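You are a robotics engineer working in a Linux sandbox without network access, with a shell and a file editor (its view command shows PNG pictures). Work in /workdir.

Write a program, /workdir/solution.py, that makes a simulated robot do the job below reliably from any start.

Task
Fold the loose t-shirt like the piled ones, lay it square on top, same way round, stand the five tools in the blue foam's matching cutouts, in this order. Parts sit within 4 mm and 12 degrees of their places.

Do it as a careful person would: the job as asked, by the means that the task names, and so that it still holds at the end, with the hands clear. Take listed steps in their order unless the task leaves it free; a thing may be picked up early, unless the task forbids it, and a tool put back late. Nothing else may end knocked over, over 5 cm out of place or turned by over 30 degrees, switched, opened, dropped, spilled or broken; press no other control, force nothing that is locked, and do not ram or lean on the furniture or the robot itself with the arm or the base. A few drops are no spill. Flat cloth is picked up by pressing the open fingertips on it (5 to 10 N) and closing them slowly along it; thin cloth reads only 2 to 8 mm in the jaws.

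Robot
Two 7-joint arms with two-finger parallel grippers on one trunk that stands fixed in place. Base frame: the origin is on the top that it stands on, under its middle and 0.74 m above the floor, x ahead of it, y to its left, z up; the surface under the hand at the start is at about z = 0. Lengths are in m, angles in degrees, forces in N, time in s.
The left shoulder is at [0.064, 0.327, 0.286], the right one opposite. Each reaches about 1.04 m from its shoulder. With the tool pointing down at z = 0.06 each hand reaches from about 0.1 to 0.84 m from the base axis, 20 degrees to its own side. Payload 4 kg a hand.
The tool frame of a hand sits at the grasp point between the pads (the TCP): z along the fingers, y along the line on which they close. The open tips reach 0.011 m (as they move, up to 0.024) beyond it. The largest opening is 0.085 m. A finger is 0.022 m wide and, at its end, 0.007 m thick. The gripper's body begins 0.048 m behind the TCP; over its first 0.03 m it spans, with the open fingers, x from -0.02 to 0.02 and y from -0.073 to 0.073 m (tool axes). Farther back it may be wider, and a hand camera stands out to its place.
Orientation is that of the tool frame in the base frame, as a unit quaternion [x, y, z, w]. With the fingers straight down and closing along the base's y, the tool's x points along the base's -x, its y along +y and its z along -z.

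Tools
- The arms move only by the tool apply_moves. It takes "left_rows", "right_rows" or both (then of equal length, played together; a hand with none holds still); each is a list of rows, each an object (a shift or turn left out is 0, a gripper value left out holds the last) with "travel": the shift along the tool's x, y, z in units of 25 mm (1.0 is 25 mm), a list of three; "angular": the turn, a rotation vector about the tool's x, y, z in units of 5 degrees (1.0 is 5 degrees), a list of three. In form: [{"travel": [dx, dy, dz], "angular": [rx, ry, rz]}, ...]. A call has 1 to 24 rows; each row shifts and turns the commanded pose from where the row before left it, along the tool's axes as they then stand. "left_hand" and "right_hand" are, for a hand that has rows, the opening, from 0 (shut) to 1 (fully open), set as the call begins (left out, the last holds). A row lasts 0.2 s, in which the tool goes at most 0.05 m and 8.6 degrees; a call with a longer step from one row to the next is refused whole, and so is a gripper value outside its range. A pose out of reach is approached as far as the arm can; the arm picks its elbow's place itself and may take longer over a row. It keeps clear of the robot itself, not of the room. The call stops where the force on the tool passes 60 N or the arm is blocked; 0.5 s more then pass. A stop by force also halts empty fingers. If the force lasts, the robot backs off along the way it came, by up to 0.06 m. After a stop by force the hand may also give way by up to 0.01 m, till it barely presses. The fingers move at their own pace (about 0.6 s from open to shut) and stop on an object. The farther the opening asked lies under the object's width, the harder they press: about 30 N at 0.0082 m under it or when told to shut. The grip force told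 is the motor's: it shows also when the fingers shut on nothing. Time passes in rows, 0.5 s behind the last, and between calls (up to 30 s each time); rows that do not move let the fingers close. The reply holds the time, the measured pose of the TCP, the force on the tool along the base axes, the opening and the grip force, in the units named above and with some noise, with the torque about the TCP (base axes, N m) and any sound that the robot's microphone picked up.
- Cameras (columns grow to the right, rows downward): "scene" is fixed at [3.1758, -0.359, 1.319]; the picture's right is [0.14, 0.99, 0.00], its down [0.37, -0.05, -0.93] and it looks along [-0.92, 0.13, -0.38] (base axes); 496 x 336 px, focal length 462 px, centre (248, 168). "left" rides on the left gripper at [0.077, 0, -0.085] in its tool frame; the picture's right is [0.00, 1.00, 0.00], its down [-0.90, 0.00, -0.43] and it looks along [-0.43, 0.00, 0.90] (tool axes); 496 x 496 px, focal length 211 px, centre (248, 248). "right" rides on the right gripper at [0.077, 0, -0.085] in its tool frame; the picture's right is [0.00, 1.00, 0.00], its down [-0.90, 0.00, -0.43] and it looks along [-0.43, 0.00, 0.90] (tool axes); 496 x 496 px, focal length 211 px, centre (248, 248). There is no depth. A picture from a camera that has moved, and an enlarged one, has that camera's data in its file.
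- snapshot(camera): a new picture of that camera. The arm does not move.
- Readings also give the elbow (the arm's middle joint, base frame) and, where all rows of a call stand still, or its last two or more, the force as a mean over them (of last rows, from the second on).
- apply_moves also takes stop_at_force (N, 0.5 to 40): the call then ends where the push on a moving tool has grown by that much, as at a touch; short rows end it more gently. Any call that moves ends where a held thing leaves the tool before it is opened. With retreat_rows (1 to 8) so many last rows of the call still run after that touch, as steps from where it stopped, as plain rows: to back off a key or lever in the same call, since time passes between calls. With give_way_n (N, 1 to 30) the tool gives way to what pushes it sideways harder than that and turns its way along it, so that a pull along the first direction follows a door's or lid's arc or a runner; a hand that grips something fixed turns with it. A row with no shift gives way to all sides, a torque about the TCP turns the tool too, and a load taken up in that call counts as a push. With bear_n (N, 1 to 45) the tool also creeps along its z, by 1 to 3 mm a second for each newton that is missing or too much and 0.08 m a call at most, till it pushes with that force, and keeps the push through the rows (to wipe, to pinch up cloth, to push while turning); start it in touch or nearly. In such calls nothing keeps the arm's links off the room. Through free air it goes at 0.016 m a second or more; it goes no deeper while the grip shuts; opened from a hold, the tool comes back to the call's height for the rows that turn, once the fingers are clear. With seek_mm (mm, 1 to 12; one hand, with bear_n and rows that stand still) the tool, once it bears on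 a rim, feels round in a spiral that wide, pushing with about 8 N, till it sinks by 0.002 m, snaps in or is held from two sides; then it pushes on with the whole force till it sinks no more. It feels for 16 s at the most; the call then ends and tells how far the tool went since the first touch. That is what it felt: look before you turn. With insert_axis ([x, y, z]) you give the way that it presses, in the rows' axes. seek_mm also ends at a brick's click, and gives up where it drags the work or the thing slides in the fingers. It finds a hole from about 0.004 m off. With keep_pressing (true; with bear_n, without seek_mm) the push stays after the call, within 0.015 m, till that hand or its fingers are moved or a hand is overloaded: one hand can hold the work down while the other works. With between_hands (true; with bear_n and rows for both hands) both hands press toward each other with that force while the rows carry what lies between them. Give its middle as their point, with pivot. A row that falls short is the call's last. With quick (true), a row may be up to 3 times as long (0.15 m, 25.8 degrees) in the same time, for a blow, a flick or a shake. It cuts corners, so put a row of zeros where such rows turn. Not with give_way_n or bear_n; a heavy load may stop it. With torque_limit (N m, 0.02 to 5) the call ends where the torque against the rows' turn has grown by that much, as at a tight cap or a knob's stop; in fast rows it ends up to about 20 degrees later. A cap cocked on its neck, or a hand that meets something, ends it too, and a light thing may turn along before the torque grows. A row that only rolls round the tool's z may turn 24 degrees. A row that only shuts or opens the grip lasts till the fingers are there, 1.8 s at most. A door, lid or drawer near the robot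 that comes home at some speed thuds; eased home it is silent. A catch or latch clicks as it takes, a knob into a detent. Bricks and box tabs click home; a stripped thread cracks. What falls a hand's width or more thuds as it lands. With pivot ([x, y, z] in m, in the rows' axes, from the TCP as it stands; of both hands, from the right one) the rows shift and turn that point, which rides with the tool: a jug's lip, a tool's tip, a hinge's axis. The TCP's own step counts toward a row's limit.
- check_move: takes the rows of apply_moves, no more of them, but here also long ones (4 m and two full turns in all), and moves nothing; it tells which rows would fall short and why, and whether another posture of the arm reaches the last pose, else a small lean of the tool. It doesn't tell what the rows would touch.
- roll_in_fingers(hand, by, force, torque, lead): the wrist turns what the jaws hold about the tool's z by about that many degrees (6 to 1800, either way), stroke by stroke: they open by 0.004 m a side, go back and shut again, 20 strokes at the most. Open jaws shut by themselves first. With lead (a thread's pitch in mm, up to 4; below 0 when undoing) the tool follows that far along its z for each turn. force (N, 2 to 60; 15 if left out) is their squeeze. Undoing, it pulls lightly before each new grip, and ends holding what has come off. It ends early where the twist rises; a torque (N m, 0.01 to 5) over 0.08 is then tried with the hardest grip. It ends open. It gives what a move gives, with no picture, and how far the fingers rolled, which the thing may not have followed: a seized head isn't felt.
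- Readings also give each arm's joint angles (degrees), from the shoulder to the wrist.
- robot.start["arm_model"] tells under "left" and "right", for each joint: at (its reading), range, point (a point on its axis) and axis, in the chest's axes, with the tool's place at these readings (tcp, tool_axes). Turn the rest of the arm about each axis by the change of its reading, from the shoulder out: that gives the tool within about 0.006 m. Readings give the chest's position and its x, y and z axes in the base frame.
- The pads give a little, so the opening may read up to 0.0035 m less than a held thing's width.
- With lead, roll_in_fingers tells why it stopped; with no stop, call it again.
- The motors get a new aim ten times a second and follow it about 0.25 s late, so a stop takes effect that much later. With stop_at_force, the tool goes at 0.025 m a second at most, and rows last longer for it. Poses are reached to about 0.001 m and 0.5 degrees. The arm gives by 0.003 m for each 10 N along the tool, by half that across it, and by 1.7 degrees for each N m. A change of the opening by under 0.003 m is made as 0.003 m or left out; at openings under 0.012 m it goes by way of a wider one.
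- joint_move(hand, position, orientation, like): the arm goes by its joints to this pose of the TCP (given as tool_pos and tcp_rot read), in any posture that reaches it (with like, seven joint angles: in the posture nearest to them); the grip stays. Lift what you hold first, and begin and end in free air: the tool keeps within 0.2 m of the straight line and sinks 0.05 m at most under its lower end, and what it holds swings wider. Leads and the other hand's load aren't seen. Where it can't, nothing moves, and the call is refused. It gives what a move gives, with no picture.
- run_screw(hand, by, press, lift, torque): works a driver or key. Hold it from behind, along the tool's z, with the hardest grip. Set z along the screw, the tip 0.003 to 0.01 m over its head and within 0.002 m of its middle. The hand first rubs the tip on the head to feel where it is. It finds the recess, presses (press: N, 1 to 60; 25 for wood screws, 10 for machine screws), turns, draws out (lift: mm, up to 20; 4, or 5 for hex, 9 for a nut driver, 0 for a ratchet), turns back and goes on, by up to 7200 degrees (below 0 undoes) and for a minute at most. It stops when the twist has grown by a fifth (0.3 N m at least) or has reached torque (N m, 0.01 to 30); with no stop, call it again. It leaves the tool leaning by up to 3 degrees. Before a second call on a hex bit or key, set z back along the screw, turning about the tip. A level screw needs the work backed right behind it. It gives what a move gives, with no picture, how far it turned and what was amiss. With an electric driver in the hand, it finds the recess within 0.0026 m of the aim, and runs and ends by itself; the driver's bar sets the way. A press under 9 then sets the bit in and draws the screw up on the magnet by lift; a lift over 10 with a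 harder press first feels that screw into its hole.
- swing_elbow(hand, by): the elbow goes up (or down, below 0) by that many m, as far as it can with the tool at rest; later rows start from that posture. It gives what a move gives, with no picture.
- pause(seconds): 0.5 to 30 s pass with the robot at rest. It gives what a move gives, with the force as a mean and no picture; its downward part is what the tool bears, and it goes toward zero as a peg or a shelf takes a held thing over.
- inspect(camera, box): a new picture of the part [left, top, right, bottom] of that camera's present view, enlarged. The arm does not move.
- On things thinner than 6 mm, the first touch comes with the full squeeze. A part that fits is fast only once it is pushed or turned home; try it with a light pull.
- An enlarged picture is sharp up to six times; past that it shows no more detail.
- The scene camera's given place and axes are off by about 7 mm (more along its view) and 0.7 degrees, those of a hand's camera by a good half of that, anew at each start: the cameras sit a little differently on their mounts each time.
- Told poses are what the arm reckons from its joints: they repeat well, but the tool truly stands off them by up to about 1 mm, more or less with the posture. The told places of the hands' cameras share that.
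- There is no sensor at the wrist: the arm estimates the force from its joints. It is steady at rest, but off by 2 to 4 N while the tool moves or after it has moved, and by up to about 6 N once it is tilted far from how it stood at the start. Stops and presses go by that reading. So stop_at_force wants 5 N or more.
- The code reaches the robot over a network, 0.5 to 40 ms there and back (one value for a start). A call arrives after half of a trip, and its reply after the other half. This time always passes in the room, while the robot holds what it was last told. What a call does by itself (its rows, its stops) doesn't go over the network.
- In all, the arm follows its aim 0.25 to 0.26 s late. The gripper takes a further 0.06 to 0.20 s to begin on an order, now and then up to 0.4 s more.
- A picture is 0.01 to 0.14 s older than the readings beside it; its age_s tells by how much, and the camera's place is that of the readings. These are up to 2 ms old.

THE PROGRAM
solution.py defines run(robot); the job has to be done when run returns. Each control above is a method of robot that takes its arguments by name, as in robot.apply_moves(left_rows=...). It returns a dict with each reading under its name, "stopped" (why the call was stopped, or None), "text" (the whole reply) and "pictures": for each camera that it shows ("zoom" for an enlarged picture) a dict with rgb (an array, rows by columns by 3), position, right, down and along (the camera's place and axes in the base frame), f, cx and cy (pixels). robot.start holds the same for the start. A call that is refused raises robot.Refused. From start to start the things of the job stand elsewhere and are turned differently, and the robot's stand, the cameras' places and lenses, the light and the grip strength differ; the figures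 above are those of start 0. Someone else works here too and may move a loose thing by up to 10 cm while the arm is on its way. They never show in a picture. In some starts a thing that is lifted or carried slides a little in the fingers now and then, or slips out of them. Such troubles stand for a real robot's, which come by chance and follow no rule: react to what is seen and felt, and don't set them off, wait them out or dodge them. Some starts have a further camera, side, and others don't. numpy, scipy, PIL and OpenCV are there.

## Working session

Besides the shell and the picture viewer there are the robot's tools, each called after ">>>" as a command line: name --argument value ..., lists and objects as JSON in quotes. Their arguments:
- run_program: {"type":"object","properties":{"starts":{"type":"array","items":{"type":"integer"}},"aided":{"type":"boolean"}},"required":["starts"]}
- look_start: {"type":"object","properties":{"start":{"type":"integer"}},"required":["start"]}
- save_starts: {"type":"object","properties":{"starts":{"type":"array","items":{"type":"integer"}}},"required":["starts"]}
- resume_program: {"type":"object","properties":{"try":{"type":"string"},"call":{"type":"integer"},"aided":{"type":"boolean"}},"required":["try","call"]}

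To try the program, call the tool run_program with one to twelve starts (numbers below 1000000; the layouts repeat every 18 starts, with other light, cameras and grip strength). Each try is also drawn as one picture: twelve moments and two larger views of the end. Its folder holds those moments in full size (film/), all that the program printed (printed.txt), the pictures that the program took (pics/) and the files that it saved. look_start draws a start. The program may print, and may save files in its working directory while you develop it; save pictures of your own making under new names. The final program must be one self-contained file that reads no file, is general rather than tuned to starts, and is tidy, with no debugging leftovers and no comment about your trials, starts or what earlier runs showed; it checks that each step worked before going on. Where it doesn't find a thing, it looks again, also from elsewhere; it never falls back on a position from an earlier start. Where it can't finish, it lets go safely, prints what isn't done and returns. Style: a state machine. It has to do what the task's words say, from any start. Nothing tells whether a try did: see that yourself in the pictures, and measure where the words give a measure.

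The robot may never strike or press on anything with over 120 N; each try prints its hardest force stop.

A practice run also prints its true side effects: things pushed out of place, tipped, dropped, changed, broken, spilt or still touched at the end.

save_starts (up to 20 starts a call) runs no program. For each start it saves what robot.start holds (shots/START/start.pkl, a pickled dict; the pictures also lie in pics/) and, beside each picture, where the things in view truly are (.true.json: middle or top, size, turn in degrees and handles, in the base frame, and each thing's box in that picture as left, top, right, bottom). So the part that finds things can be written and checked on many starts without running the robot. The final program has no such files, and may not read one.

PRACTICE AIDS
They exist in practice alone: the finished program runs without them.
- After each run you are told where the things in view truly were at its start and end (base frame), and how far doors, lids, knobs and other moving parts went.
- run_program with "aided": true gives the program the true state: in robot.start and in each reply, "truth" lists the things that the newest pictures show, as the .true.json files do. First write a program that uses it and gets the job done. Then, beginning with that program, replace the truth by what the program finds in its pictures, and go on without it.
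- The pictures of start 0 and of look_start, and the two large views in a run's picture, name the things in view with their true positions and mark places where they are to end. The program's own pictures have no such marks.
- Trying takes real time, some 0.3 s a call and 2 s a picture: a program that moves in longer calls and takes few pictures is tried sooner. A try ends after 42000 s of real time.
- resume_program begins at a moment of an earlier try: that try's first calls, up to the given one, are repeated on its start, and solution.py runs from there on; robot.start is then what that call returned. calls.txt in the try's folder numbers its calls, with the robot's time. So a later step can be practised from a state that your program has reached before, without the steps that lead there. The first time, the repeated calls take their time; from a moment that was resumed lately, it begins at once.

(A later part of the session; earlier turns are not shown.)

```bash
cd /workdir; ls; wc -l fin/*; cat fin/a_base.py fin/b_view.py
```

```text
dev
fin
pics
runs
shots
solution.py
start0
v
   89 fin/a_base.py
  222 fin/b_view.py
  165 fin/c_tools.py
  113 fin/d_cloth.py
  210 fin/e_motion.py
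  137 fin/f_scene.py
  131 fin/g_push.py
  275 fin/h_toolwork.py
  161 fin/i_fold.py
  124 fin/j_job.py
 1627 total
"""Fold the loose t-shirt onto its pile, then stand the five tools in the foam's cutouts.

The shirt is folded in the air, in three two-handed drapes: by the hem to spread its shoulders,
by the shoulders to halve it, and by one side edge to fold the sides under while it goes down on
the pile. That needs a clear table and the pile within reach of both hands, so tools, foam and
pile are moved first, and foam and pile are put back afterwards. Everything is found with the
hand cameras. Lengths are in m and angles in degrees; the class Job holds the state machine.
"""
from contextlib import suppress
from dataclasses import dataclass, replace

import cv2
import numpy as np
from scipy.ndimage import distance_transform_edt, map_coordinates
from scipy.optimize import least_squares, minimize
from scipy.spatial.transform import Rotation

HANDS = ('left', 'right')
SIDE = {'left': 1, 'right': -1}
X, Y, Z = np.eye(3)
TABLE = (-0.17, 0.60, -0.40, 1.00)      # regions are (x from, x to, y from, y to)


class Setback(Exception):
    """A step did not work as it should."""


# ---------------------------------------------------------------------------------- geometry

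def vec(x, y, z=0.0):
    return np.array([x, y, z], float)


def at_height(point, z):
    return vec(point[0], point[1], z)


def heading(angle):
    return vec(np.cos(np.radians(angle)), np.sin(np.radians(angle)))


def angle_of(v):
    return np.degrees(np.arctan2(v[1], v[0]))


def apart(a, b):
    """Distance on the table."""
    return np.hypot(a[0] - b[0], a[1] - b[1])


def wrap(angle, period=360):
    return (angle + period / 2) % period - period / 2


def turn(rotation_vector):
    return Rotation.from_rotvec(rotation_vector, degrees=True).as_matrix()


def turn_between(a, b):
    """The rotation vector from axes a to axes b, in a's axes."""
    return Rotation.from_matrix(a.T @ b).as_rotvec(degrees=True)


def around(point, half):
    return point[0] - half, point[0] + half, point[1] - half, point[1] + half


def inside(point, region, margin=0.0):
    x, y = point[..., 0], point[..., 1]
    return ((x > region[0] + margin) & (x < region[1] - margin)
            & (y > region[2] + margin) & (y < region[3] - margin))


def block(xs, ys, zs):
    return np.array([[x, y, z] for x in xs for y in ys for z in zs])


def prism(length, width, corner, low, high):
    """Corners of an upright prism with rounded edges; a cylinder if corner is half the width."""
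    rim = np.array([heading(a)[:2] for a in np.arange(7.5, 360, 15)])
    rim = np.sign(rim) * (np.array([length, width]) / 2 - corner) + rim * corner
    return np.array([[x, y, z] for x, y in rim for z in (low, high)])


def fingertip_reach(gap):
    """How far the fingertips reach beyond the TCP at this opening."""
    return np.sqrt(0.05706 ** 2 - (gap / 2 - 0.005) ** 2) - 0.032


# ---------------------------------------------------------------------------------- pictures

# Tests on r = log(red / green) and b = log(blue / green), which are 0 on the table,
# and on the brightness v, which is 1 there.
COLOURS = {
    'cloth': lambda r, b, v: (r - b / 2 > 0.3) & (r + b / 5 > 0) & (r > 0.08) & (b < 0.02),
    'orange': lambda r, b, v: (b < -0.13) & (r > -0.2) & (v > 0.4),
    'red': lambda r, b, v: (r > 0.3) & (b > -0.32) & (b < 0.3) & (v > 0.4),
    'purple': lambda r, b, v: (r > 0.04) & (b > 0.27) & (r + b > 0.45),
    'green': lambda r, b, v: (r < -0.3) & (b < 0.22),
    'yellow': lambda r, b, v: (b < -0.36) & (r < np.maximum(-b / 5, -b / 2 - 0.2)) & (r > -0.35) & (v > 0.3),
    'blue': lambda r, b, v: (r < -0.25) & (b > 0.35),
    'black': lambda r, b, v: (v < 0.33 + 1.2 * np.clip(b, 0, 0.18)) & (r < 0.5) & (r > -0.3),
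    'white': lambda r, b, v: (b > 0.09) & (b < 0.5) & (abs(r + 0.1) < 0.18) & (v > 0.45),
    'table': lambda r, b, v: (abs(r) < 0.1) & (abs(b) < 0.1) & (v > 0.4) & (v < 1.15),
}


def colour_mask(tones, *names):
    return np.any([COLOURS[name](*np.moveaxis(tones, -1, 0)) for name in names], axis=0)


def chroma(rgb):
    return np.log((rgb[..., ::2] + 8) / (rgb[..., 1:2] + 8))


def closed(mask, size):
    disc = cv2.getStructuringElement(cv2.MORPH_ELLIPSE, (int(size) | 1,) * 2)
    return cv2.morphologyEx(mask.astype(np.uint8), cv2.MORPH_CLOSE, disc) > 0


def opened(mask, size):
    return ~closed(~mask, size)


def outlines(mask):
    """Outer contours of a mask's patches, the largest first."""
    found = cv2.findContours(mask.astype(np.uint8), cv2.RETR_EXTERNAL, cv2.CHAIN_APPROX_NONE)[0]
    return sorted(found, key=cv2.contourArea, reverse=True)


def paint_hull(canvas, pixels, value):
    hull = cv2.convexHull(np.round(np.clip(pixels, -2e4, 2e4) * 16).astype(np.int32))
    cv2.fillConvexPoly(canvas, hull, value, cv2.LINE_8, 4)


class View:
    """A hand camera's picture, placed in the base frame."""

    def __init__(self, picture, tcp, axes, gap, mount, tint):
        self.rgb = np.asarray(picture['rgb'], np.float32)
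        self.focal = picture['f']
        self.middle = np.array([picture['cx'], picture['cy']]) - 0.5
        told = np.array([picture['right'], picture['down'], picture['along']]).T
        self.told = np.array(picture['position']), Rotation.from_matrix(told).as_matrix()
        self.remount(mount)
        self.clear = self.past_the_hand(tcp, axes, gap)
        self.retint(tint)

    def remount(self, mount):
        """Corrects the told place by a shift and a turn in the camera's own axes."""
        position, axes = self.told
        self.position, self.axes = position + axes @ mount[:3], axes @ turn(mount[3:])

    def retint(self, tint):
        smooth = cv2.GaussianBlur(self.rgb, (0, 0), 0.5 + self.focal / 1000)
        self.tones = np.dstack([chroma(smooth) - tint[:2], smooth.max(axis=2) / tint[2]]).astype(np.float32)

    def past_the_hand(self, tcp, axes, gap):
        """The pixels that the hand itself doesn't hide."""
        half, tip = gap / 2, fingertip_reach(gap)
        pad = block((-0.013, 0.013), (half - 0.002, half + 0.012), (tip + 0.002, -0.04))
        links = np.vstack([block((0.0, 0.017), (half, half + 0.022), (tip - 0.045,)),
                           block((0.0, 0.02), (0.005, 0.075), (-0.064, -0.085))])
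        palm = block((-0.03, 0.02), (-0.05, 0.05), (-0.052, -0.085))
        canvas = np.ones(self.rgb.shape[:2], np.uint8)
        for part in (pad, links, pad * (1, -1, 1), links * (1, -1, 1), palm):
            paint_hull(canvas, self.pixels(tcp + part @ axes.T), 0)
        return canvas > 0

    def pixels(self, points):
        local = (points - self.position) @ self.axes
        return self.middle + self.focal * local[..., :2] / np.maximum(local[..., 2:], 1e-3)

    def points(self, pixels, z):
        """Where the pixels' rays come down to the height z."""
        flat = (np.asarray(pixels, float) - self.middle) / self.focal
        rays = np.concatenate([flat, np.ones_like(flat[..., :1])], axis=-1) @ self.axes.T
        return self.position + rays * (z - self.position[2]) / np.minimum(rays[..., 2:], -1e-3)


class Plan:
    """A level plane as seen from above, put together from views. Rows run along x, columns along y."""

    def __init__(self, views, region, z, cell=0.001):
        self.origin, self.cell = vec(region[0], region[2], z), cell
        x, y = np.meshgrid(np.arange(*region[:2], cell), np.arange(*region[2:], cell), indexing='ij')
        self.grid = np.dstack([x, y, np.full_like(x, z)])
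        self.rgb, self.tones = np.zeros((2,) + self.grid.shape, np.float32)
        nearest = np.full(x.shape, np.inf)
        for view in views:
            pixels = view.pixels(self.grid).astype(np.float32)
            distance = np.linalg.norm(self.grid - view.position, axis=2)
            shown = cv2.remap(view.clear.astype(np.uint8), pixels, None, cv2.INTER_NEAREST) > 0
            better = shown & (distance < nearest)
            nearest[better] = distance[better]
            for mine, its in ((self.rgb, view.rgb), (self.tones, view.tones)):
                mine[better] = cv2.remap(its, pixels, None, cv2.INTER_LINEAR, None, cv2.BORDER_REPLICATE)[better]
        self.seen = np.isfinite(nearest)

    def mask(self, *colours):
        return colour_mask(self.tones, *colours) & self.seen

    def points(self, contour):
        columns, rows = np.reshape(contour, (-1, 2)).T
        return self.origin + self.cell * np.column_stack([rows, columns, np.zeros(len(rows))])

    def filled(self, contour):
        return cv2.drawContours(np.zeros(self.seen.shape, np.uint8), [contour], -1, 1, -1) > 0


def table_tint(view):
    """The table's colour and brightness in this camera, from a view that shows mostly table."""
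    plan = Plan([view], TABLE, 0.0, 0.004)
    rgb = plan.rgb[plan.seen & (plan.rgb.min(axis=2) > 50)]
    tones = np.column_stack([chroma(rgb), rgb.max(axis=1)])
    return np.median(tones[(abs(tones[:, :2] - (0.15, -0.25)) < 0.25).all(axis=1)], axis=0)


@dataclass
class Patch:
    """A rectangle on the table; yaw is the heading of its long side."""
    centre: np.ndarray
    yaw: float
    length: float
    width: float
    corner: float = 0.0

    def local(self, points):
        return ((points - self.centre) @ turn(Z * self.yaw))[..., :2]

    def distance(self, points):
        beyond = abs(self.local(points)) - (self.length / 2, self.width / 2) + self.corner
        return np.maximum(np.linalg.norm(np.maximum(beyond, 0), axis=-1) - self.corner, 0)


def patch_of(points, trim=0.0):
    """The rectangle round an outline; trim leaves out that percentage of it on each side."""
    def spans(yaw):
        return np.percentile((points @ turn(Z * yaw))[:, :2], (trim, 100 - trim), axis=0)

    rough = cv2.minAreaRect(np.float32(points[:, :2] * 1000))[2]
    yaw = min(rough + np.arange(-8, 8.1, 0.25), key=lambda a: np.prod(np.ptp(spans(a), axis=0)))
    size = np.ptp(spans(yaw), axis=0)
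    centre = turn(Z * yaw) @ vec(*spans(yaw).mean(axis=0))
    return Patch(centre, wrap(yaw + 90 * (size[1] > size[0]), 180), size.max(), size.min())


# -------------------------------------------------------------------------------------- foam

FOAM_TOP, FOAM_FLOOR = 0.022, 0.008


@dataclass
class Foam:
    outline: Patch
    cutouts: dict       # a Patch for each tool whose cutout shows empty

    def has_moved(self, view):
        """Whether a later view, in which a held tool may hide some of it, shows it elsewhere."""
        plan = Plan([view], around(self.outline.centre, 0.24), FOAM_TOP)
        rays = plan.grid - view.position
        on_table = view.position + rays * view.position[2] / -rays[..., 2:]
        way_down = [self.outline.distance(plan.grid + share * (on_table - plan.grid)) for share in (0, 0.5, 1)]
        astray = plan.mask('blue') & (np.min(way_down, axis=0) > 0.003) & inside(on_table, TABLE)
        return opened(astray, 3).sum() * plan.cell ** 2 > 0.0002


def find_foam(view):
    rough = Plan([view], TABLE, FOAM_TOP, 0.003)
    patches = outlines(closed(rough.mask('blue'), 3))
    if not patches or cv2.contourArea(patches[0]) * rough.cell ** 2 < 0.006:
        return None
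    plan = Plan([view], around(patch_of(rough.points(patches[0])).centre, 0.14), FOAM_TOP, 0.0004)
    blue = plan.mask('blue')
    blueness, light = plan.rgb[..., 2] - plan.rgb[..., 0], plan.rgb[..., 1]
    sure = opened(blue & (light > 0.6 * np.median(light[blue])), 13).astype(np.float32)
    top = blue
    for value in (blueness, light):     # the walls are blue too, but darker than the top near them
        usual = cv2.blur(value * sure, (41, 41)) / (cv2.blur(sure, (41, 41)) + 1e-6)
        top = top & (value > 0.72 * usual)
    rim = outlines(opened(top, 5))[0]
    foam = Foam(patch_of(plan.points(rim), 2), {})
    for contour in outlines(opened(plan.filled(rim) & ~top, 9)):
        hole = patch_of(plan.points(contour), 4)
        for tool in TOOLS:
            play = np.array([hole.length, hole.width]) - tool.size[:2]
            if (play > -0.001).all() and (play < 0.008).all():
                if tool.round:
                    hole.centre = at_height(plan.grid[plan.filled(contour)].mean(axis=0), 0)
                foam.cutouts[tool.name] = hole
    return foam


def fit_mount(views, foams):
    """The camera's error on its mount that makes all views agree about the cutouts, and what is left."""
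    if min(len(foam.cutouts) for foam in foams) < 3:
        raise Setback('too few cutouts seen')
    pixels = {tool.name: [(view, view.pixels(at_height(foam.cutouts[tool.name].centre, FOAM_TOP)))
                          for view, foam in zip(views, foams) if tool.name in foam.cutouts] for tool in TOOLS}
    usual = np.array([0.004] * 3 + [0.4] * 3)

    def misfit(mount):
        for view in views:
            view.remount(mount)
        places = [np.array([view.points(pixel, FOAM_TOP) for view, pixel in seen]) for seen in pixels.values() if seen]
        return np.append(np.vstack([place - place.mean(axis=0) for place in places]), 0.0003 * mount / usual)

    fit = least_squares(misfit, np.zeros(6), x_scale=usual)
    return fit.x, abs(misfit(fit.x)[:-6]).max()
```

```bash
cd /workdir; cat fin/d_cloth.py fin/e_motion.py
```

```text
# ------------------------------------------------------------------------------------- cloth

# The top edge of a flat shirt: distance from its middle line, and from the collar's tips downward.
NECKLINE = np.array([[0, 0.016], [0.04, 0.012], [0.074, 0], [0.093, 0.017], [0.13, 0.027], [0.205, 0.055]])
FOLDED_LENGTH, FOLDED_WIDTH, PILE_TOP = 0.372, 0.286, 0.039
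STRIPE_ON_PILE = 0.093      # from the pile's middle toward its folded end


def neckline(across):
    return np.interp(abs(across), *NECKLINE.T)


class Cloth:
    """The patch of cloth that lies nearest to a place, leaving out the rectangle besides."""

    def __init__(self, views, place, z, besides=None):
        self.plan = plan = Plan(views, around(place, 0.42), z)
        mask = plan.mask('cloth', 'red') & inside(plan.grid, TABLE, -0.06)
        if besides:
            mask &= besides.distance(plan.grid) > 0.02
        patches = [c for c in outlines(opened(closed(mask, 5), 3)) if cv2.contourArea(c) * plan.cell ** 2 > 0.02]
        if not patches:
            raise Setback('no shirt is in view')
        pixel = tuple((place - plan.origin)[1::-1] / plan.cell)
        contour = max(patches, key=lambda c: cv2.pointPolygonTest(c, pixel, True))
        self.mask = plan.filled(contour)
        self.outline = plan.points(contour) * (1, 1, 0)
        self.depths = plan.cell * (distance_transform_edt(self.mask) - distance_transform_edt(~self.mask))

    def depth(self, points):
        """How far the points lie inside the outline; below 0 outside it."""
        cells = np.moveaxis(np.atleast_2d(points - self.plan.origin)[..., :2], -1, 0) / self.plan.cell
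        return map_coordinates(self.depths, cells, order=1, mode='nearest')

    def distance(self, points):
        return np.maximum(-self.depth(points), 0)

    def span(self, point, direction):
        """From where to where the cloth reaches along a line through the point."""
        steps = np.arange(-0.5, 0.5, self.plan.cell)
        covered = steps[self.depth(point + np.outer(steps, direction)) > 0]
        if not len(covered):
            raise Setback('the shirt is not where it should be')
        return covered[0], covered[-1]

    def has_moved(self, view, place):
        """Whether a later view shows the edge near a place elsewhere."""
        plan = Plan([view], around(place, 0.09), self.plan.origin[2], 0.002)
        depth = self.depth(plan.grid)
        wrong = (plan.mask('cloth') & (depth < -0.012)) | (plan.mask('table') & (depth > 0.012))
        return opened(wrong, 5).sum() * plan.cell ** 2 > 0.0004

    def roughness(self, point):
        """How much the shading varies near the point: folds show in it."""
        near = (self.depths > 0.002) & (np.linalg.norm((self.plan.grid - point)[..., :2], axis=2) < 0.04)
        light = self.plan.rgb[near][:, 1]
        return light.std() / light.mean()

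    def hem_corners(self):
        """The two corners of the far edge, by the hand that takes them."""
        yaw = 0.0
        for _ in range(2):
            corners = {hand: self.outline[np.argmax(self.outline @ heading(yaw + 45 * SIDE[hand]))] for hand in HANDS}
            yaw = angle_of(corners['left'] - corners['right']) - 90
        return corners, yaw

    def collar(self):
        """The point between the collar's tips, at the near edge, and the heading from there down the shirt."""
        across = np.linspace(-0.16, 0.16, 81)
        template = np.column_stack([neckline(across), across, 0 * across])

        def misfit(pose):
            return self.depth(vec(*pose[:2]) + template @ turn(Z * pose[2]).T)

        middle = self.plan.grid[self.mask].mean(axis=0) * (1, 1, 0)
        near_edge = [middle + y * Y + self.span(middle + y * Y, X)[0] * X for y in np.arange(-0.08, 0.081, 0.01)]
        guesses = [(x - neckline(0), y, yaw) for x, y, _ in near_edge for yaw in range(-20, 21, 4)]
        best = min(guesses, key=lambda pose: np.minimum(abs(misfit(pose)), 0.01).sum())
        pose = least_squares(misfit, best, x_scale=(0.01, 0.01, 3), loss='soft_l1', f_scale=0.003).x
        if abs(misfit(pose)).mean() > 0.0035:
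            raise Setback('the collar does not lie flat')
        return vec(*pose[:2]), pose[2]

    def stripes(self):
        """The white chest stripes that lie flat."""
        white = self.mask & ~self.plan.mask('cloth', 'red') & (self.plan.tones[..., 1] > 0)
        stripes = [patch_of(self.plan.points(contour), 2) for contour in outlines(opened(white, 7))]
        return [stripe for stripe in stripes if 0.19 < stripe.length < 0.26 and 0.02 < stripe.width < 0.06]


def find_pile(view, place):
    """The bare pile, known by its stripe, with its yaw from collar to fold; or None."""
    cloth = Cloth([view], place, PILE_TOP)
    unit = block(np.linspace(-1, 1, 15), np.linspace(-1, 1, 15), (0,))
    half = vec(FOLDED_LENGTH, FOLDED_WIDTH) / 2
    core, border = unit * (half - vec(0.035, 0.025)), unit[abs(unit).max(axis=1) == 1] * (half + 0.04)

    def merit(pile):
        covered = [np.mean(cloth.depth(pile.centre + points @ turn(Z * pile.yaw).T) > 0) for points in (core, border)]
        return covered[0] - covered[1] / 2

    piles = [Patch(stripe.centre - STRIPE_ON_PILE * heading(yaw), yaw, FOLDED_LENGTH, FOLDED_WIDTH)
             for stripe in cloth.stripes() for yaw in (stripe.yaw + 90, stripe.yaw - 90)]
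    return max((pile for pile in piles if merit(pile) > 0.75), key=merit, default=None)


def find_stack(view, expected):
    """The pile with a further shirt on it, known by its outline; or None."""
    stack = patch_of(Cloth([view], expected.centre, PILE_TOP).outline, 1)
    stack.yaw = expected.yaw + wrap(stack.yaw - expected.yaw, 180)
    return stack if abs(stack.length - FOLDED_LENGTH) < 0.07 and abs(stack.width - FOLDED_WIDTH) < 0.07 else None


# ------------------------------------------------------------------------------------ motion

SHOULDER = {hand: vec(0.06, 0.33 * SIDE[hand], 0.286) for hand in HANDS}
MAST = vec(-0.03, 0)
UPPER_ARM, FOREARM, WRIST_TO_TIP, TCP_TO_TIP = 0.4208, 0.3143, 0.3335, 0.024
WIDE_OPEN, LONG_STEP, SAFE_HEIGHT = 0.085, 0.048, 0.15
OTHER = dict(zip(HANDS, reversed(HANDS)))


@dataclass
class Pose:
    """Where a hand's shut fingertips are, which way its camera faces and where its fingers lean to.

    The lean is a level vector in degrees. Without a facing the hand keeps its own, and without
    a lean it leans no more than its reach calls for. step is the length of the rows that lead here.
    """
    tip: np.ndarray
    facing: float = None
    lean: np.ndarray = None
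    step: float = LONG_STEP


ASIDE = {'left': Pose(vec(0.42, 0.56, 0.28), 20), 'right': Pose(vec(0.38, -0.42, 0.28), 0)}


def hand_axes(facing, lean):
    return turn(np.cross(lean, Z)) @ turn(Z * facing) @ np.diag([1, -1, -1])


def azimuth(hand, point):
    return angle_of(point - SHOULDER[hand])


def handy(hand, point, facing, period=180):
    """The facing, give or take whole periods, that is nearest to the arm's own heading."""
    return azimuth(hand, point) + wrap(facing - azimuth(hand, point), period)


def nearer_hand(point):
    return 'left' if point[1] > 0.15 else 'right'


def arm_angles(hand, tip, tilt):
    """Shoulder, elbow and wrist angle with the fingers tilted outward, and how far these overstep their range."""
    out = apart(tip, SHOULDER[hand]) - WRIST_TO_TIP * np.sin(np.radians(tilt))
    up = tip[2] - SHOULDER[hand][2] + WRIST_TO_TIP * np.cos(np.radians(tilt))
    span = np.hypot(out, up)

    def corner(a, b, opposite):
        return np.degrees(np.arccos(np.clip((a * a + b * b - opposite * opposite) / (2 * a * b), -1, 1)))

    elbow = 180 - corner(UPPER_ARM, FOREARM, span)
    forearm = np.degrees(np.arctan2(out, up)) + corner(span, FOREARM, UPPER_ARM)
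    wrist = 180 - tilt - forearm
    strain = sum(np.maximum(excess, 0) for excess in (500 * (span - 0.705), elbow - 138, abs(wrist) - 106, -100 * out))
    return forearm - elbow, elbow, wrist, strain


def least_tilt(hand, tip):
    tilts = np.arange(-40, 90.1, 0.25)
    return tilts[np.argmin(20 * arm_angles(hand, tip, tilts)[3] + abs(tilts))]


def least_lean(hand, tip):
    return least_tilt(hand, tip) * heading(azimuth(hand, tip))


def blend(hand, start, goal, share):
    """The pose that lies a share of the way from start to goal."""
    tip = start.tip + share * (goal.tip - start.tip)
    facing = start.facing if goal.facing is None else start.facing + share * (goal.facing - start.facing)
    if goal.lean is None:
        return Pose(tip, facing, least_lean(hand, tip) + (1 - share) * (start.lean - least_lean(hand, start.tip)))
    return Pose(tip, facing, start.lean + share * (goal.lean - start.lean))


def frame(pose):
    """The TCP and the tool's axes for a pose."""
    axes = hand_axes(pose.facing, pose.lean)
    return pose.tip - TCP_TO_TIP * axes[:, 2], axes


def row_ends(hand_poses, leg):
    """The poses of the hands after each row of a leg, spaced by the rows' limits."""
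    goals = {hand: leg.get(hand, pose) for hand, pose in hand_poses.items()}
    shares, effort = np.linspace(0, 1, 21), np.full(20, 1e-9)
    for hand, goal in goals.items():
        frames = [frame(blend(hand, hand_poses[hand], goal, share)) for share in shares]
        for k, (a, b) in enumerate(zip(frames, frames[1:])):
            shift, turned = np.linalg.norm(b[0] - a[0]), np.linalg.norm(turn_between(a[1], b[1]))
            effort[k] = max(effort[k], shift / goal.step, turned / 7.5)
    total = np.append(0, np.cumsum(effort))
    marks = np.linspace(0, total[-1], int(total[-1] * 0.999) + 2)[1:]
    return [{hand: blend(hand, hand_poses[hand], goal, share) for hand, goal in goals.items()}
            for share in np.interp(marks, total, shares)]


class Rig:
    """The robot's hands and their cameras."""

    def __init__(self, robot):
        self.robot, self.now = robot, dict(robot.start)
        self.mount = {hand: np.zeros(6) for hand in HANDS}
        self.tint = {}

    def call(self, control, **arguments):
        try:
            reply = getattr(self.robot, control)(**arguments)
        except self.robot.Refused as refusal:
            raise Setback(f'{control} was refused: {refusal}') from refusal
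        self.now.update(reply)
        return reply

    def frame(self, hand):
        return np.array(self.now[f'{hand}_tool_pos']), Rotation.from_quat(self.now[f'{hand}_tcp_rot']).as_matrix()

    def pose(self, hand):
        tcp, axes = self.frame(hand)
        fingers = axes[:, 2]
        lean = np.degrees(np.arccos(np.clip(-fingers[2], -1, 1))) * heading(angle_of(fingers))
        facing = angle_of(turn(np.cross(Z, lean)) @ axes[:, 0])
        tip = tcp + TCP_TO_TIP * fingers
        return Pose(tip, handy(hand, tip, facing, 360), lean)

    def tip(self, hand):
        return self.pose(hand).tip

    def gap(self, hand):
        return self.now[f'{hand}_finger_gap']

    def squeeze(self, hand):
        return self.now[f'{hand}_gripper_force']

    def rows(self, hand, poses):
        frames = [self.frame(hand)] + [frame(pose) for pose in poses]
        return [{'travel': ((b[0] - a[0]) @ a[1] / 0.025).tolist(), 'angular': (turn_between(a[1], b[1]) / 5).tolist()}
                for a, b in zip(frames, frames[1:])]

    def move(self, *legs, fingers=None, settle=0, touch=None):
        """Goes along the legs, each a dict of poses by hand. With touch (N), tells whether one ended the move."""
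        way = [{hand: self.pose(hand) for leg in legs for hand in leg}]
        for leg in legs:
            way += row_ends(way[-1], leg)
        way = way[1:] + way[-1:] * settle
        for first in range(0, len(way), 24):
            part = way[first:first + 24]
            arguments = {'stop_at_force': touch} if touch else {}
            for hand in part[0]:
                arguments[f'{hand}_rows'] = self.rows(hand, [poses[hand] for poses in part])
                if fingers is not None and not first:
                    arguments[f'{hand}_hand'] = min(1.0, fingers / WIDE_OPEN)
            stopped = self.call('apply_moves', **arguments)['stopped']
            if stopped and touch and 'as was asked' in stopped:
                return True
            if stopped or any(np.linalg.norm(self.tip(hand) - pose.tip) > 0.03 for hand, pose in part[-1].items()):
                raise Setback(stopped or 'a hand fell short of its way')
        return False

    def stay(self, hands, fingers=None, rows=1, **options):
        """Rows that stand still, while the fingers work or the hands press."""
        for hand in hands:
            options[f'{hand}_rows'] = [{'travel': [0, 0, 0]}] * rows
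            if fingers is not None:
                options[f'{hand}_hand'] = min(1.0, fingers / WIDE_OPEN)
        self.call('apply_moves', **options)

    def rise(self, hands, z=SAFE_HEIGHT):
        low = {hand: Pose(at_height(self.tip(hand), z)) for hand in hands if self.tip(hand)[2] < z - 0.015}
        if low:
            self.move(low)

    def travel(self, hand, goal):
        """Takes an empty hand to a pose in free air, and opens it; a long way goes by the joints."""
        if apart(self.tip(hand), goal.tip) > 0.03:
            self.rise([hand])
        start = self.pose(hand)
        goal = blend(hand, start, goal, 1.0)
        twisted = abs(self.now[f'{hand}_joint angles'][2]) > 30
        if twisted or apart(start.tip, goal.tip) > 0.45 or abs(goal.facing - start.facing) > 120:
            self.rise([hand])
            tcp, axes = frame(replace(goal, tip=at_height(goal.tip, max(goal.tip[2], SAFE_HEIGHT))))
            bearing = azimuth(hand, goal.tip)
            shoulder, elbow, wrist, _ = arm_angles(hand, goal.tip, goal.lean @ heading(bearing))
            like = [-SIDE[hand] * bearing, shoulder, 0, elbow, 0, wrist, SIDE[hand] * wrap(bearing - goal.facing)]
            self.call('joint_move', hand=hand, position=tcp.tolist(), like=[float(angle) for angle in like],
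                      orientation=Rotation.from_matrix(axes).as_quat().tolist())
        self.move({hand: goal}, fingers=WIDE_OPEN)

    def withdraw(self, hand):
        if np.linalg.norm(self.tip(hand) - ASIDE[hand].tip) > 0.03:
            self.travel(hand, ASIDE[hand])

    def view(self, hand, place=None, half=None):
        """A new view from the hand; with half, an enlarged one of that much round the place."""
        def placed(picture):
            return View(picture, *self.frame(hand), self.gap(hand), self.mount[hand], self.tint.get(hand, Z))

        view = placed(self.call('snapshot', camera=hand)['pictures'][hand])
        if hand not in self.tint:
            self.tint[hand] = table_tint(view)
            view.retint(self.tint[hand])
        if half is None:
            return view
        size = np.array(view.clear.shape[::-1])
        reach = min(1.1 * half * view.focal / (view.position[2] - place[2]), size.min() / 2)
        middle = np.clip(view.pixels(place), reach, size - reach)
        box = [int(edge) for edge in (*(middle - reach), *(middle + reach))]
        return placed(self.call('inspect', camera=hand, box=box)['pictures']['zoom'])
```

```bash
cd /workdir; cat fin/i_fold.py fin/j_job.py
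```

```text
# ----------------------------------------------------------------------------------- folding

SHIRT_LENGTH = 0.654        # from the hem to the collar's tips, less what the fold takes
HEM_GRIP_WIDTH, SHOULDER_GRIP_WIDTH = 0.429, 0.37
HALF_FOLD_LENGTH = 0.364
SIDE_LINE = 0.117           # from the shirt's middle to the line by which it is hung for the side folds
FOLD_GRIP, FOLD_STRETCH, FAR_LEAN = 0.018, 0.003, 0
LOST_GAP, WEAK_SQUEEZE = 0.0012, 12

# Ways of the fingertips in the drapes. SPREAD: (x, z, share of the sag that a bunched corner is given).
SPREAD_UP = [(0.38, 0.49, 0.7), (0.275, 0.705, 1)]
SPREAD_DOWN = [(0.285, 0.675, 1), (0.485, 0.55, 1), (0.605, 0.37, 1), (0.5, 0.25, 1), (0.6, 0.13, 0.7), (0.54, 0.05, 0)]
HALVE_UP = [(0.31, 0.4), (0.235, 0.635)]
HALVE_DOWN = [(0.255, 0.59), (0.465, 0.485), (0.605, 0.285), (0.42, 0.125)]
PILE_DOWN = [(-0.1, 0.555), (0.163, 0.32), (-0.115, 0.054)]     # (across the pile, z)


def pair(middle, across, width, z, facings, step=LONG_STEP):
    """Poses of both hands on a level line; the left one lies toward the heading across."""
    return {hand: Pose(at_height(middle + SIDE[hand] * width / 2 * heading(across), z), facing, step=step)
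            for hand, facing in zip(HANDS, facings)}


class Folding:
    """The three drapes that fold the shirt."""

    def __init__(self, scene):
        self.scene, self.rig = scene, scene.rig
        self.holds = False
        self.hem_depth = None       # how far under the collar's tips the hem of the halved shirt lies

    def pinch(self, places, facings, opening, force):
        """Takes up the cloth at a place for each hand; gives the middle between the grips, and their distance."""
        def poses(z, step):
            return {hand: Pose(at_height(places[hand], z), facing, step=step) for hand, facing in zip(HANDS, facings)}

        goals = poses(0.16, LONG_STEP)
        for hand in sorted(HANDS, key=lambda h: -apart(goals[h].tip, self.rig.tip(OTHER[h]))):
            self.rig.travel(hand, goals[hand])
        low = 0.008 + fingertip_reach(opening) - TCP_TO_TIP
        self.rig.move(poses(0.06, LONG_STEP), poses(low, 0.025), fingers=opening)
        if any(self.scene.shirt.has_moved(self.rig.view(hand), places[hand]) for hand in HANDS):
            raise Setback('the shirt has moved')
        self.rig.stay(HANDS, rows=5, bear_n=force)
        self.rig.stay(HANDS, fingers=0, bear_n=force)
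        for _ in range(3):
            weak = [hand for hand in HANDS if self.rig.squeeze(hand) < WEAK_SQUEEZE]
            if weak:
                self.rig.stay(weak, fingers=0.0125)
                self.rig.stay(weak, fingers=0)
        self.holds = True
        self.check_hold()
        tips = [self.rig.tip(hand) for hand in HANDS]
        return at_height(np.mean(tips, axis=0), 0), apart(*tips)

    def check_hold(self):
        if min(self.rig.gap(hand) for hand in HANDS) < LOST_GAP:
            raise Setback('the shirt is not in both hands')

    def drape(self, *legs, settle=0):
        self.rig.move(*legs, settle=settle)
        self.check_hold()

    def let_go(self, opening=0.04):
        self.rig.stay(HANDS, fingers=opening)
        self.holds = False
        self.rig.move({hand: Pose(self.rig.tip(hand) + 0.12 * Z) for hand in HANDS})

    def put_down(self):
        """Lowers whatever of the shirt is held onto the table."""
        tips = {hand: self.rig.tip(hand) for hand in HANDS}
        middle, height = np.mean(list(tips.values()), axis=0), min(tip[2] for tip in tips.values())
        if height > 0.1:
            shift = vec(0.45, 0.05) - middle if height > 0.2 else 0 * Z
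            with suppress(Setback):
                self.rig.move({hand: Pose(at_height(tip + shift, 0.06), step=0.035) for hand, tip in tips.items()})
        self.let_go()

    def spread(self):
        """Hangs the shirt by its hem and lays its shoulders down flat, with the rest in pleats behind them."""
        shirt = self.scene.look_at_shirt(vec(0.44, 0.26))
        corners, yaw = shirt.hem_corners()
        if not 0.3 < apart(*corners.values()) < 0.48 or abs(yaw) > 35:
            raise Setback('the hem is not in view')
        sag = {hand: 0.055 * (shirt.roughness(corners[hand]) > 0.19) for hand in HANDS}
        places = {hand: corners[hand] - turn(Z * yaw) @ vec(0.02, 0.012 * SIDE[hand]) for hand in HANDS}
        middle, width = self.pinch(places, (yaw, yaw), 0.042, 7)

        def legs(way, step):
            return [{hand: Pose(vec(x, 0.01 + SIDE[hand] * HEM_GRIP_WIDTH / 2, z - share * sag[hand]), 0, step=step)
                     for hand in HANDS} for x, z, share in way]

        self.drape(pair(middle, yaw + 90, width + 0.015, 0.06, (yaw, yaw)))
        self.drape(pair(vec(0.48, 0.11), 90, 0.41, 0.28, (0, 0)), *legs(SPREAD_UP, LONG_STEP), settle=2)
        self.drape(*legs(SPREAD_DOWN, 0.04))
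        self.let_go(WIDE_OPEN)

    def halve(self):
        """Hangs the shirt by its shoulders, lays its lower half down and the upper half back over it."""
        collar, yaw = self.scene.look_at_shirt(vec(0.4, 0.0)).collar()
        depth = neckline(SHOULDER_GRIP_WIDTH / 2) + 0.02
        places = {hand: collar + turn(Z * yaw) @ vec(depth, SIDE[hand] * SHOULDER_GRIP_WIDTH / 2) for hand in HANDS}
        middle, width = self.pinch(places, (yaw - 180, yaw + 180), 0.042, 7)
        facings, y = (-180, 180), -0.015
        self.drape(pair(middle + 0.02 * X, yaw + 90, width, 0.15, facings),
                   *(pair(vec(x, y), 90, width, z, facings) for x, z in HALVE_UP), settle=2)
        self.drape(*(pair(vec(x, y), 90, width, z, facings, 0.042) for x, z in HALVE_DOWN))
        lower = Cloth([self.rig.view(hand) for hand in HANDS], vec(0.35, y), 0.003)
        left, right = (lower.span(vec(0, y + side * SIDE_LINE), 2 * X)[0] * 2 for side in (1, -1))
        skew = np.clip(np.degrees((right - left) / (2 * SIDE_LINE)), -3.5, 3.5)
        tips = (left + right) / 2 - (2 * HALF_FOLD_LENGTH - SHIRT_LENGTH)
        end = np.clip(tips + depth - 0.007, 0.255, 0.33)
        self.drape(pair(vec(end, y), 90 + skew, width, 0.012, facings, 0.04))
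        self.let_go()
        collar, yaw, _ = self.look_at_half()
        self.hem_depth = (vec(right, y - SIDE_LINE) - collar) @ heading(yaw)

    def look_at_half(self):
        """The halved shirt's collar, the heading from there to its stripe, and its length."""
        shirt = self.scene.look_at_shirt(vec(0.4, -0.015))
        collar, stripes = shirt.collar()[0], shirt.stripes()
        if not stripes:
            raise Setback('the halved shirt does not lie flat')
        yaw = angle_of(stripes[0].centre - collar)
        return collar, yaw, shirt.span(collar, heading(yaw))[1]

    def lay_on_pile(self):
        """Hangs the halved shirt by a line beside its middle and drapes it on the pile, sides underneath."""
        collar, yaw, length = self.look_at_half()
        line = collar - SIDE_LINE * heading(yaw + 90)
        shoulder, fold = self.scene.shirt.span(line, heading(yaw))
        near, far = max(shoulder + 0.018, self.hem_depth + 0.014), fold - FOLD_GRIP
        places = {'left': line + near * heading(yaw), 'right': line + far * heading(yaw)}
        pile = self.scene.pile
        middle, width = self.pinch(places, (yaw, yaw + 175), 0.06, 10)
        target = pile.centre + ((near + far - length) / 2 + 0.004) * heading(pile.yaw)

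        def line_at(place, turned, z, step=0.045):
            return pair(place, turned + 180, width + FOLD_STRETCH, z, (turned, turned + 175), step)

        def over_pile(across, z):
            return line_at(target + across * heading(pile.yaw + 90), pile.yaw, z, 0.04)

        self.drape(line_at(middle, yaw, 0.1), line_at(middle + 0.04 * Y, -45, 0.27),
                   line_at(vec(0.36, 0.04), pile.yaw, 0.45), line_at(vec(0.3, 0.17), pile.yaw, 0.59))
        self.drape(over_pile(-0.13, 0.59), settle=2)
        self.drape(*(over_pile(across, z) for across, z in PILE_DOWN))
        self.scene.shirt, self.scene.pile_top = None, 0.09
        self.let_go(0.034)
        self.rig.move({'right': Pose(vec(0.42, 0.1, 0.25), 60)}, {'right': ASIDE['right']})

    def check(self):
        """Whether the folded shirt lies square on the pile, by its outline and its stripe."""
        pile = self.scene.pile
        packet = Cloth([self.scene.look('left', pile.centre, 0.34, 0)], pile.centre, 0.055)
        beyond = (abs(pile.local(packet.outline)).max(axis=0) - (FOLDED_LENGTH / 2, FOLDED_WIDTH / 2)).max()
        stripes = packet.stripes()
        if beyond > 0.025 or not stripes or abs(pile.local(stripes[0].centre) - (STRIPE_ON_PILE, 0)).max() > 0.025:
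            raise Setback('the shirt does not lie square on the pile')


# ----------------------------------------------------------------------------- state machine

class Job:
    """Each state is a method that begins by looking and raises Setback if it did not work; then it is tried again."""

    # state: (tries, next state, next state once the tries are used up, what is then left undone)
    STATES = {
        'calibrate': (3, 'survey', 'retire', 'the whole job'),
        'survey': (2, 'park_tools', 'retire', 'the whole job'),
        'park_tools': (8, 'clear_foam', 'stand_tools', 'folding the shirt'),
        'clear_foam': (3, 'spread', 'return_foam', 'folding the shirt'),
        'spread': (4, 'halve', 'return_foam', 'folding the shirt'),
        'halve': (3, 'fetch_pile', 'return_foam', 'folding the shirt'),
        'fetch_pile': (3, 'lay_on_pile', 'return_pile', 'laying the shirt on the pile'),
        'lay_on_pile': (3, 'check_fold', 'return_pile', 'laying the shirt on the pile'),
        'check_fold': (1, 'return_pile', 'return_pile', 'laying the shirt square'),
        'return_pile': (3, 'return_foam', 'return_foam', 'putting the pile back'),
        'return_foam': (3, 'stand_tools', 'stand_tools', 'putting the foam back'),
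        'stand_tools': (10, 'retire', 'retire', 'standing all tools in the foam'),
        'retire': (2, None, None, 'drawing the hands back'),
    }

    def __init__(self, robot):
        self.rig = Rig(robot)
        self.scene = Scene(self.rig)
        self.tools, self.folding = ToolWork(self.scene), Folding(self.scene)
        self.foam_home = self.pile_home = None
        self.loose = list(TOOLS)

    def run(self):
        state, failures, undone = 'calibrate', 0, []
        while state:
            tries, after_success, after_failure, task = self.STATES[state]
            try:
                getattr(self, state)()
                state, failures = after_success, 0
            except Setback as setback:
                print(f'{state}: {setback}')
                self.let_go()
                failures += 1
                if failures == tries:
                    undone.append(task)
                    state, failures = after_failure, 0
        print('Not done: ' + '; '.join(undone) if undone else 'Done.')

    def let_go(self):
        """Puts down what the hands hold, and lifts them clear."""
        with suppress(Setback):
            if self.tools.grasp:
                self.tools.put_aside()
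            if self.folding.holds:
                self.folding.put_down()
        for hand in HANDS:
            with suppress(Setback):
                if self.rig.tip(hand)[2] < SAFE_HEIGHT - 0.015:
                    self.rig.stay([hand], fingers=self.rig.gap(hand) + 0.008)
                    self.rig.rise([hand])

    def calibrate(self):
        for hand in HANDS:
            self.rig.travel(hand, ASIDE[hand])
            self.rig.view(hand)
        for hand in HANDS:
            self.scene.calibrate(hand)

    def survey(self):
        self.scene.look_at_foam('right')
        self.scene.survey_tools()
        self.scene.look_at_pile()
        self.scene.look_at_shirt(vec(0.44, 0.26))

    def park_tools(self):
        def order(tool):
            sighting = self.scene.sightings.get(tool.name)
            return (0, sighting.centre[1]) if sighting and sighting.centre[1] < 0.15 else (1, -TOOLS.index(tool))

        for tool in sorted(TOOLS, key=order):
            if not self.tools.is_parked(tool):
                self.tools.park(tool)

    def clear_foam(self):
        self.foam_home = self.foam_home or self.scene.look_at_foam('right').outline
        self.tools.drag_foam(replace(self.foam_home, centre=vec(0.115, -0.115), yaw=90))

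    def spread(self):
        self.folding.spread()

    def halve(self):
        self.folding.halve()

    def fetch_pile(self):
        """Slides the pile beside the shirt, turned so that both hands reach along its side."""
        self.pile_home = self.pile_home or replace(self.scene.look_at_pile())
        edge = min(self.scene.shirt.outline[:, 1].max(), 0.28)
        goal = replace(self.pile_home, centre=vec(0.425, max(0.47, edge + 0.21)), yaw=-87)
        slide_pile(self.scene, goal, (0.012, 0.01, 4), (-0.06, 0.65, edge, 1.03))

    def lay_on_pile(self):
        self.folding.lay_on_pile()

    def check_fold(self):
        self.folding.check()

    def return_pile(self):
        if self.pile_home:
            slide_pile(self.scene, self.pile_home, (0.014, 0.014, 6), (-0.08, 0.65, 0.1, 1.03))

    def return_foam(self):
        if self.foam_home:
            self.tools.drag_foam(self.foam_home)

    def stand_tools(self):
        while self.loose:
            self.loose.append(self.loose.pop(0))
            self.tools.insert(self.loose[-1])
            self.loose.pop()

    def retire(self):
        for hand in HANDS:
            self.rig.withdraw(hand)


def run(robot):
    Job(robot).run()
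```

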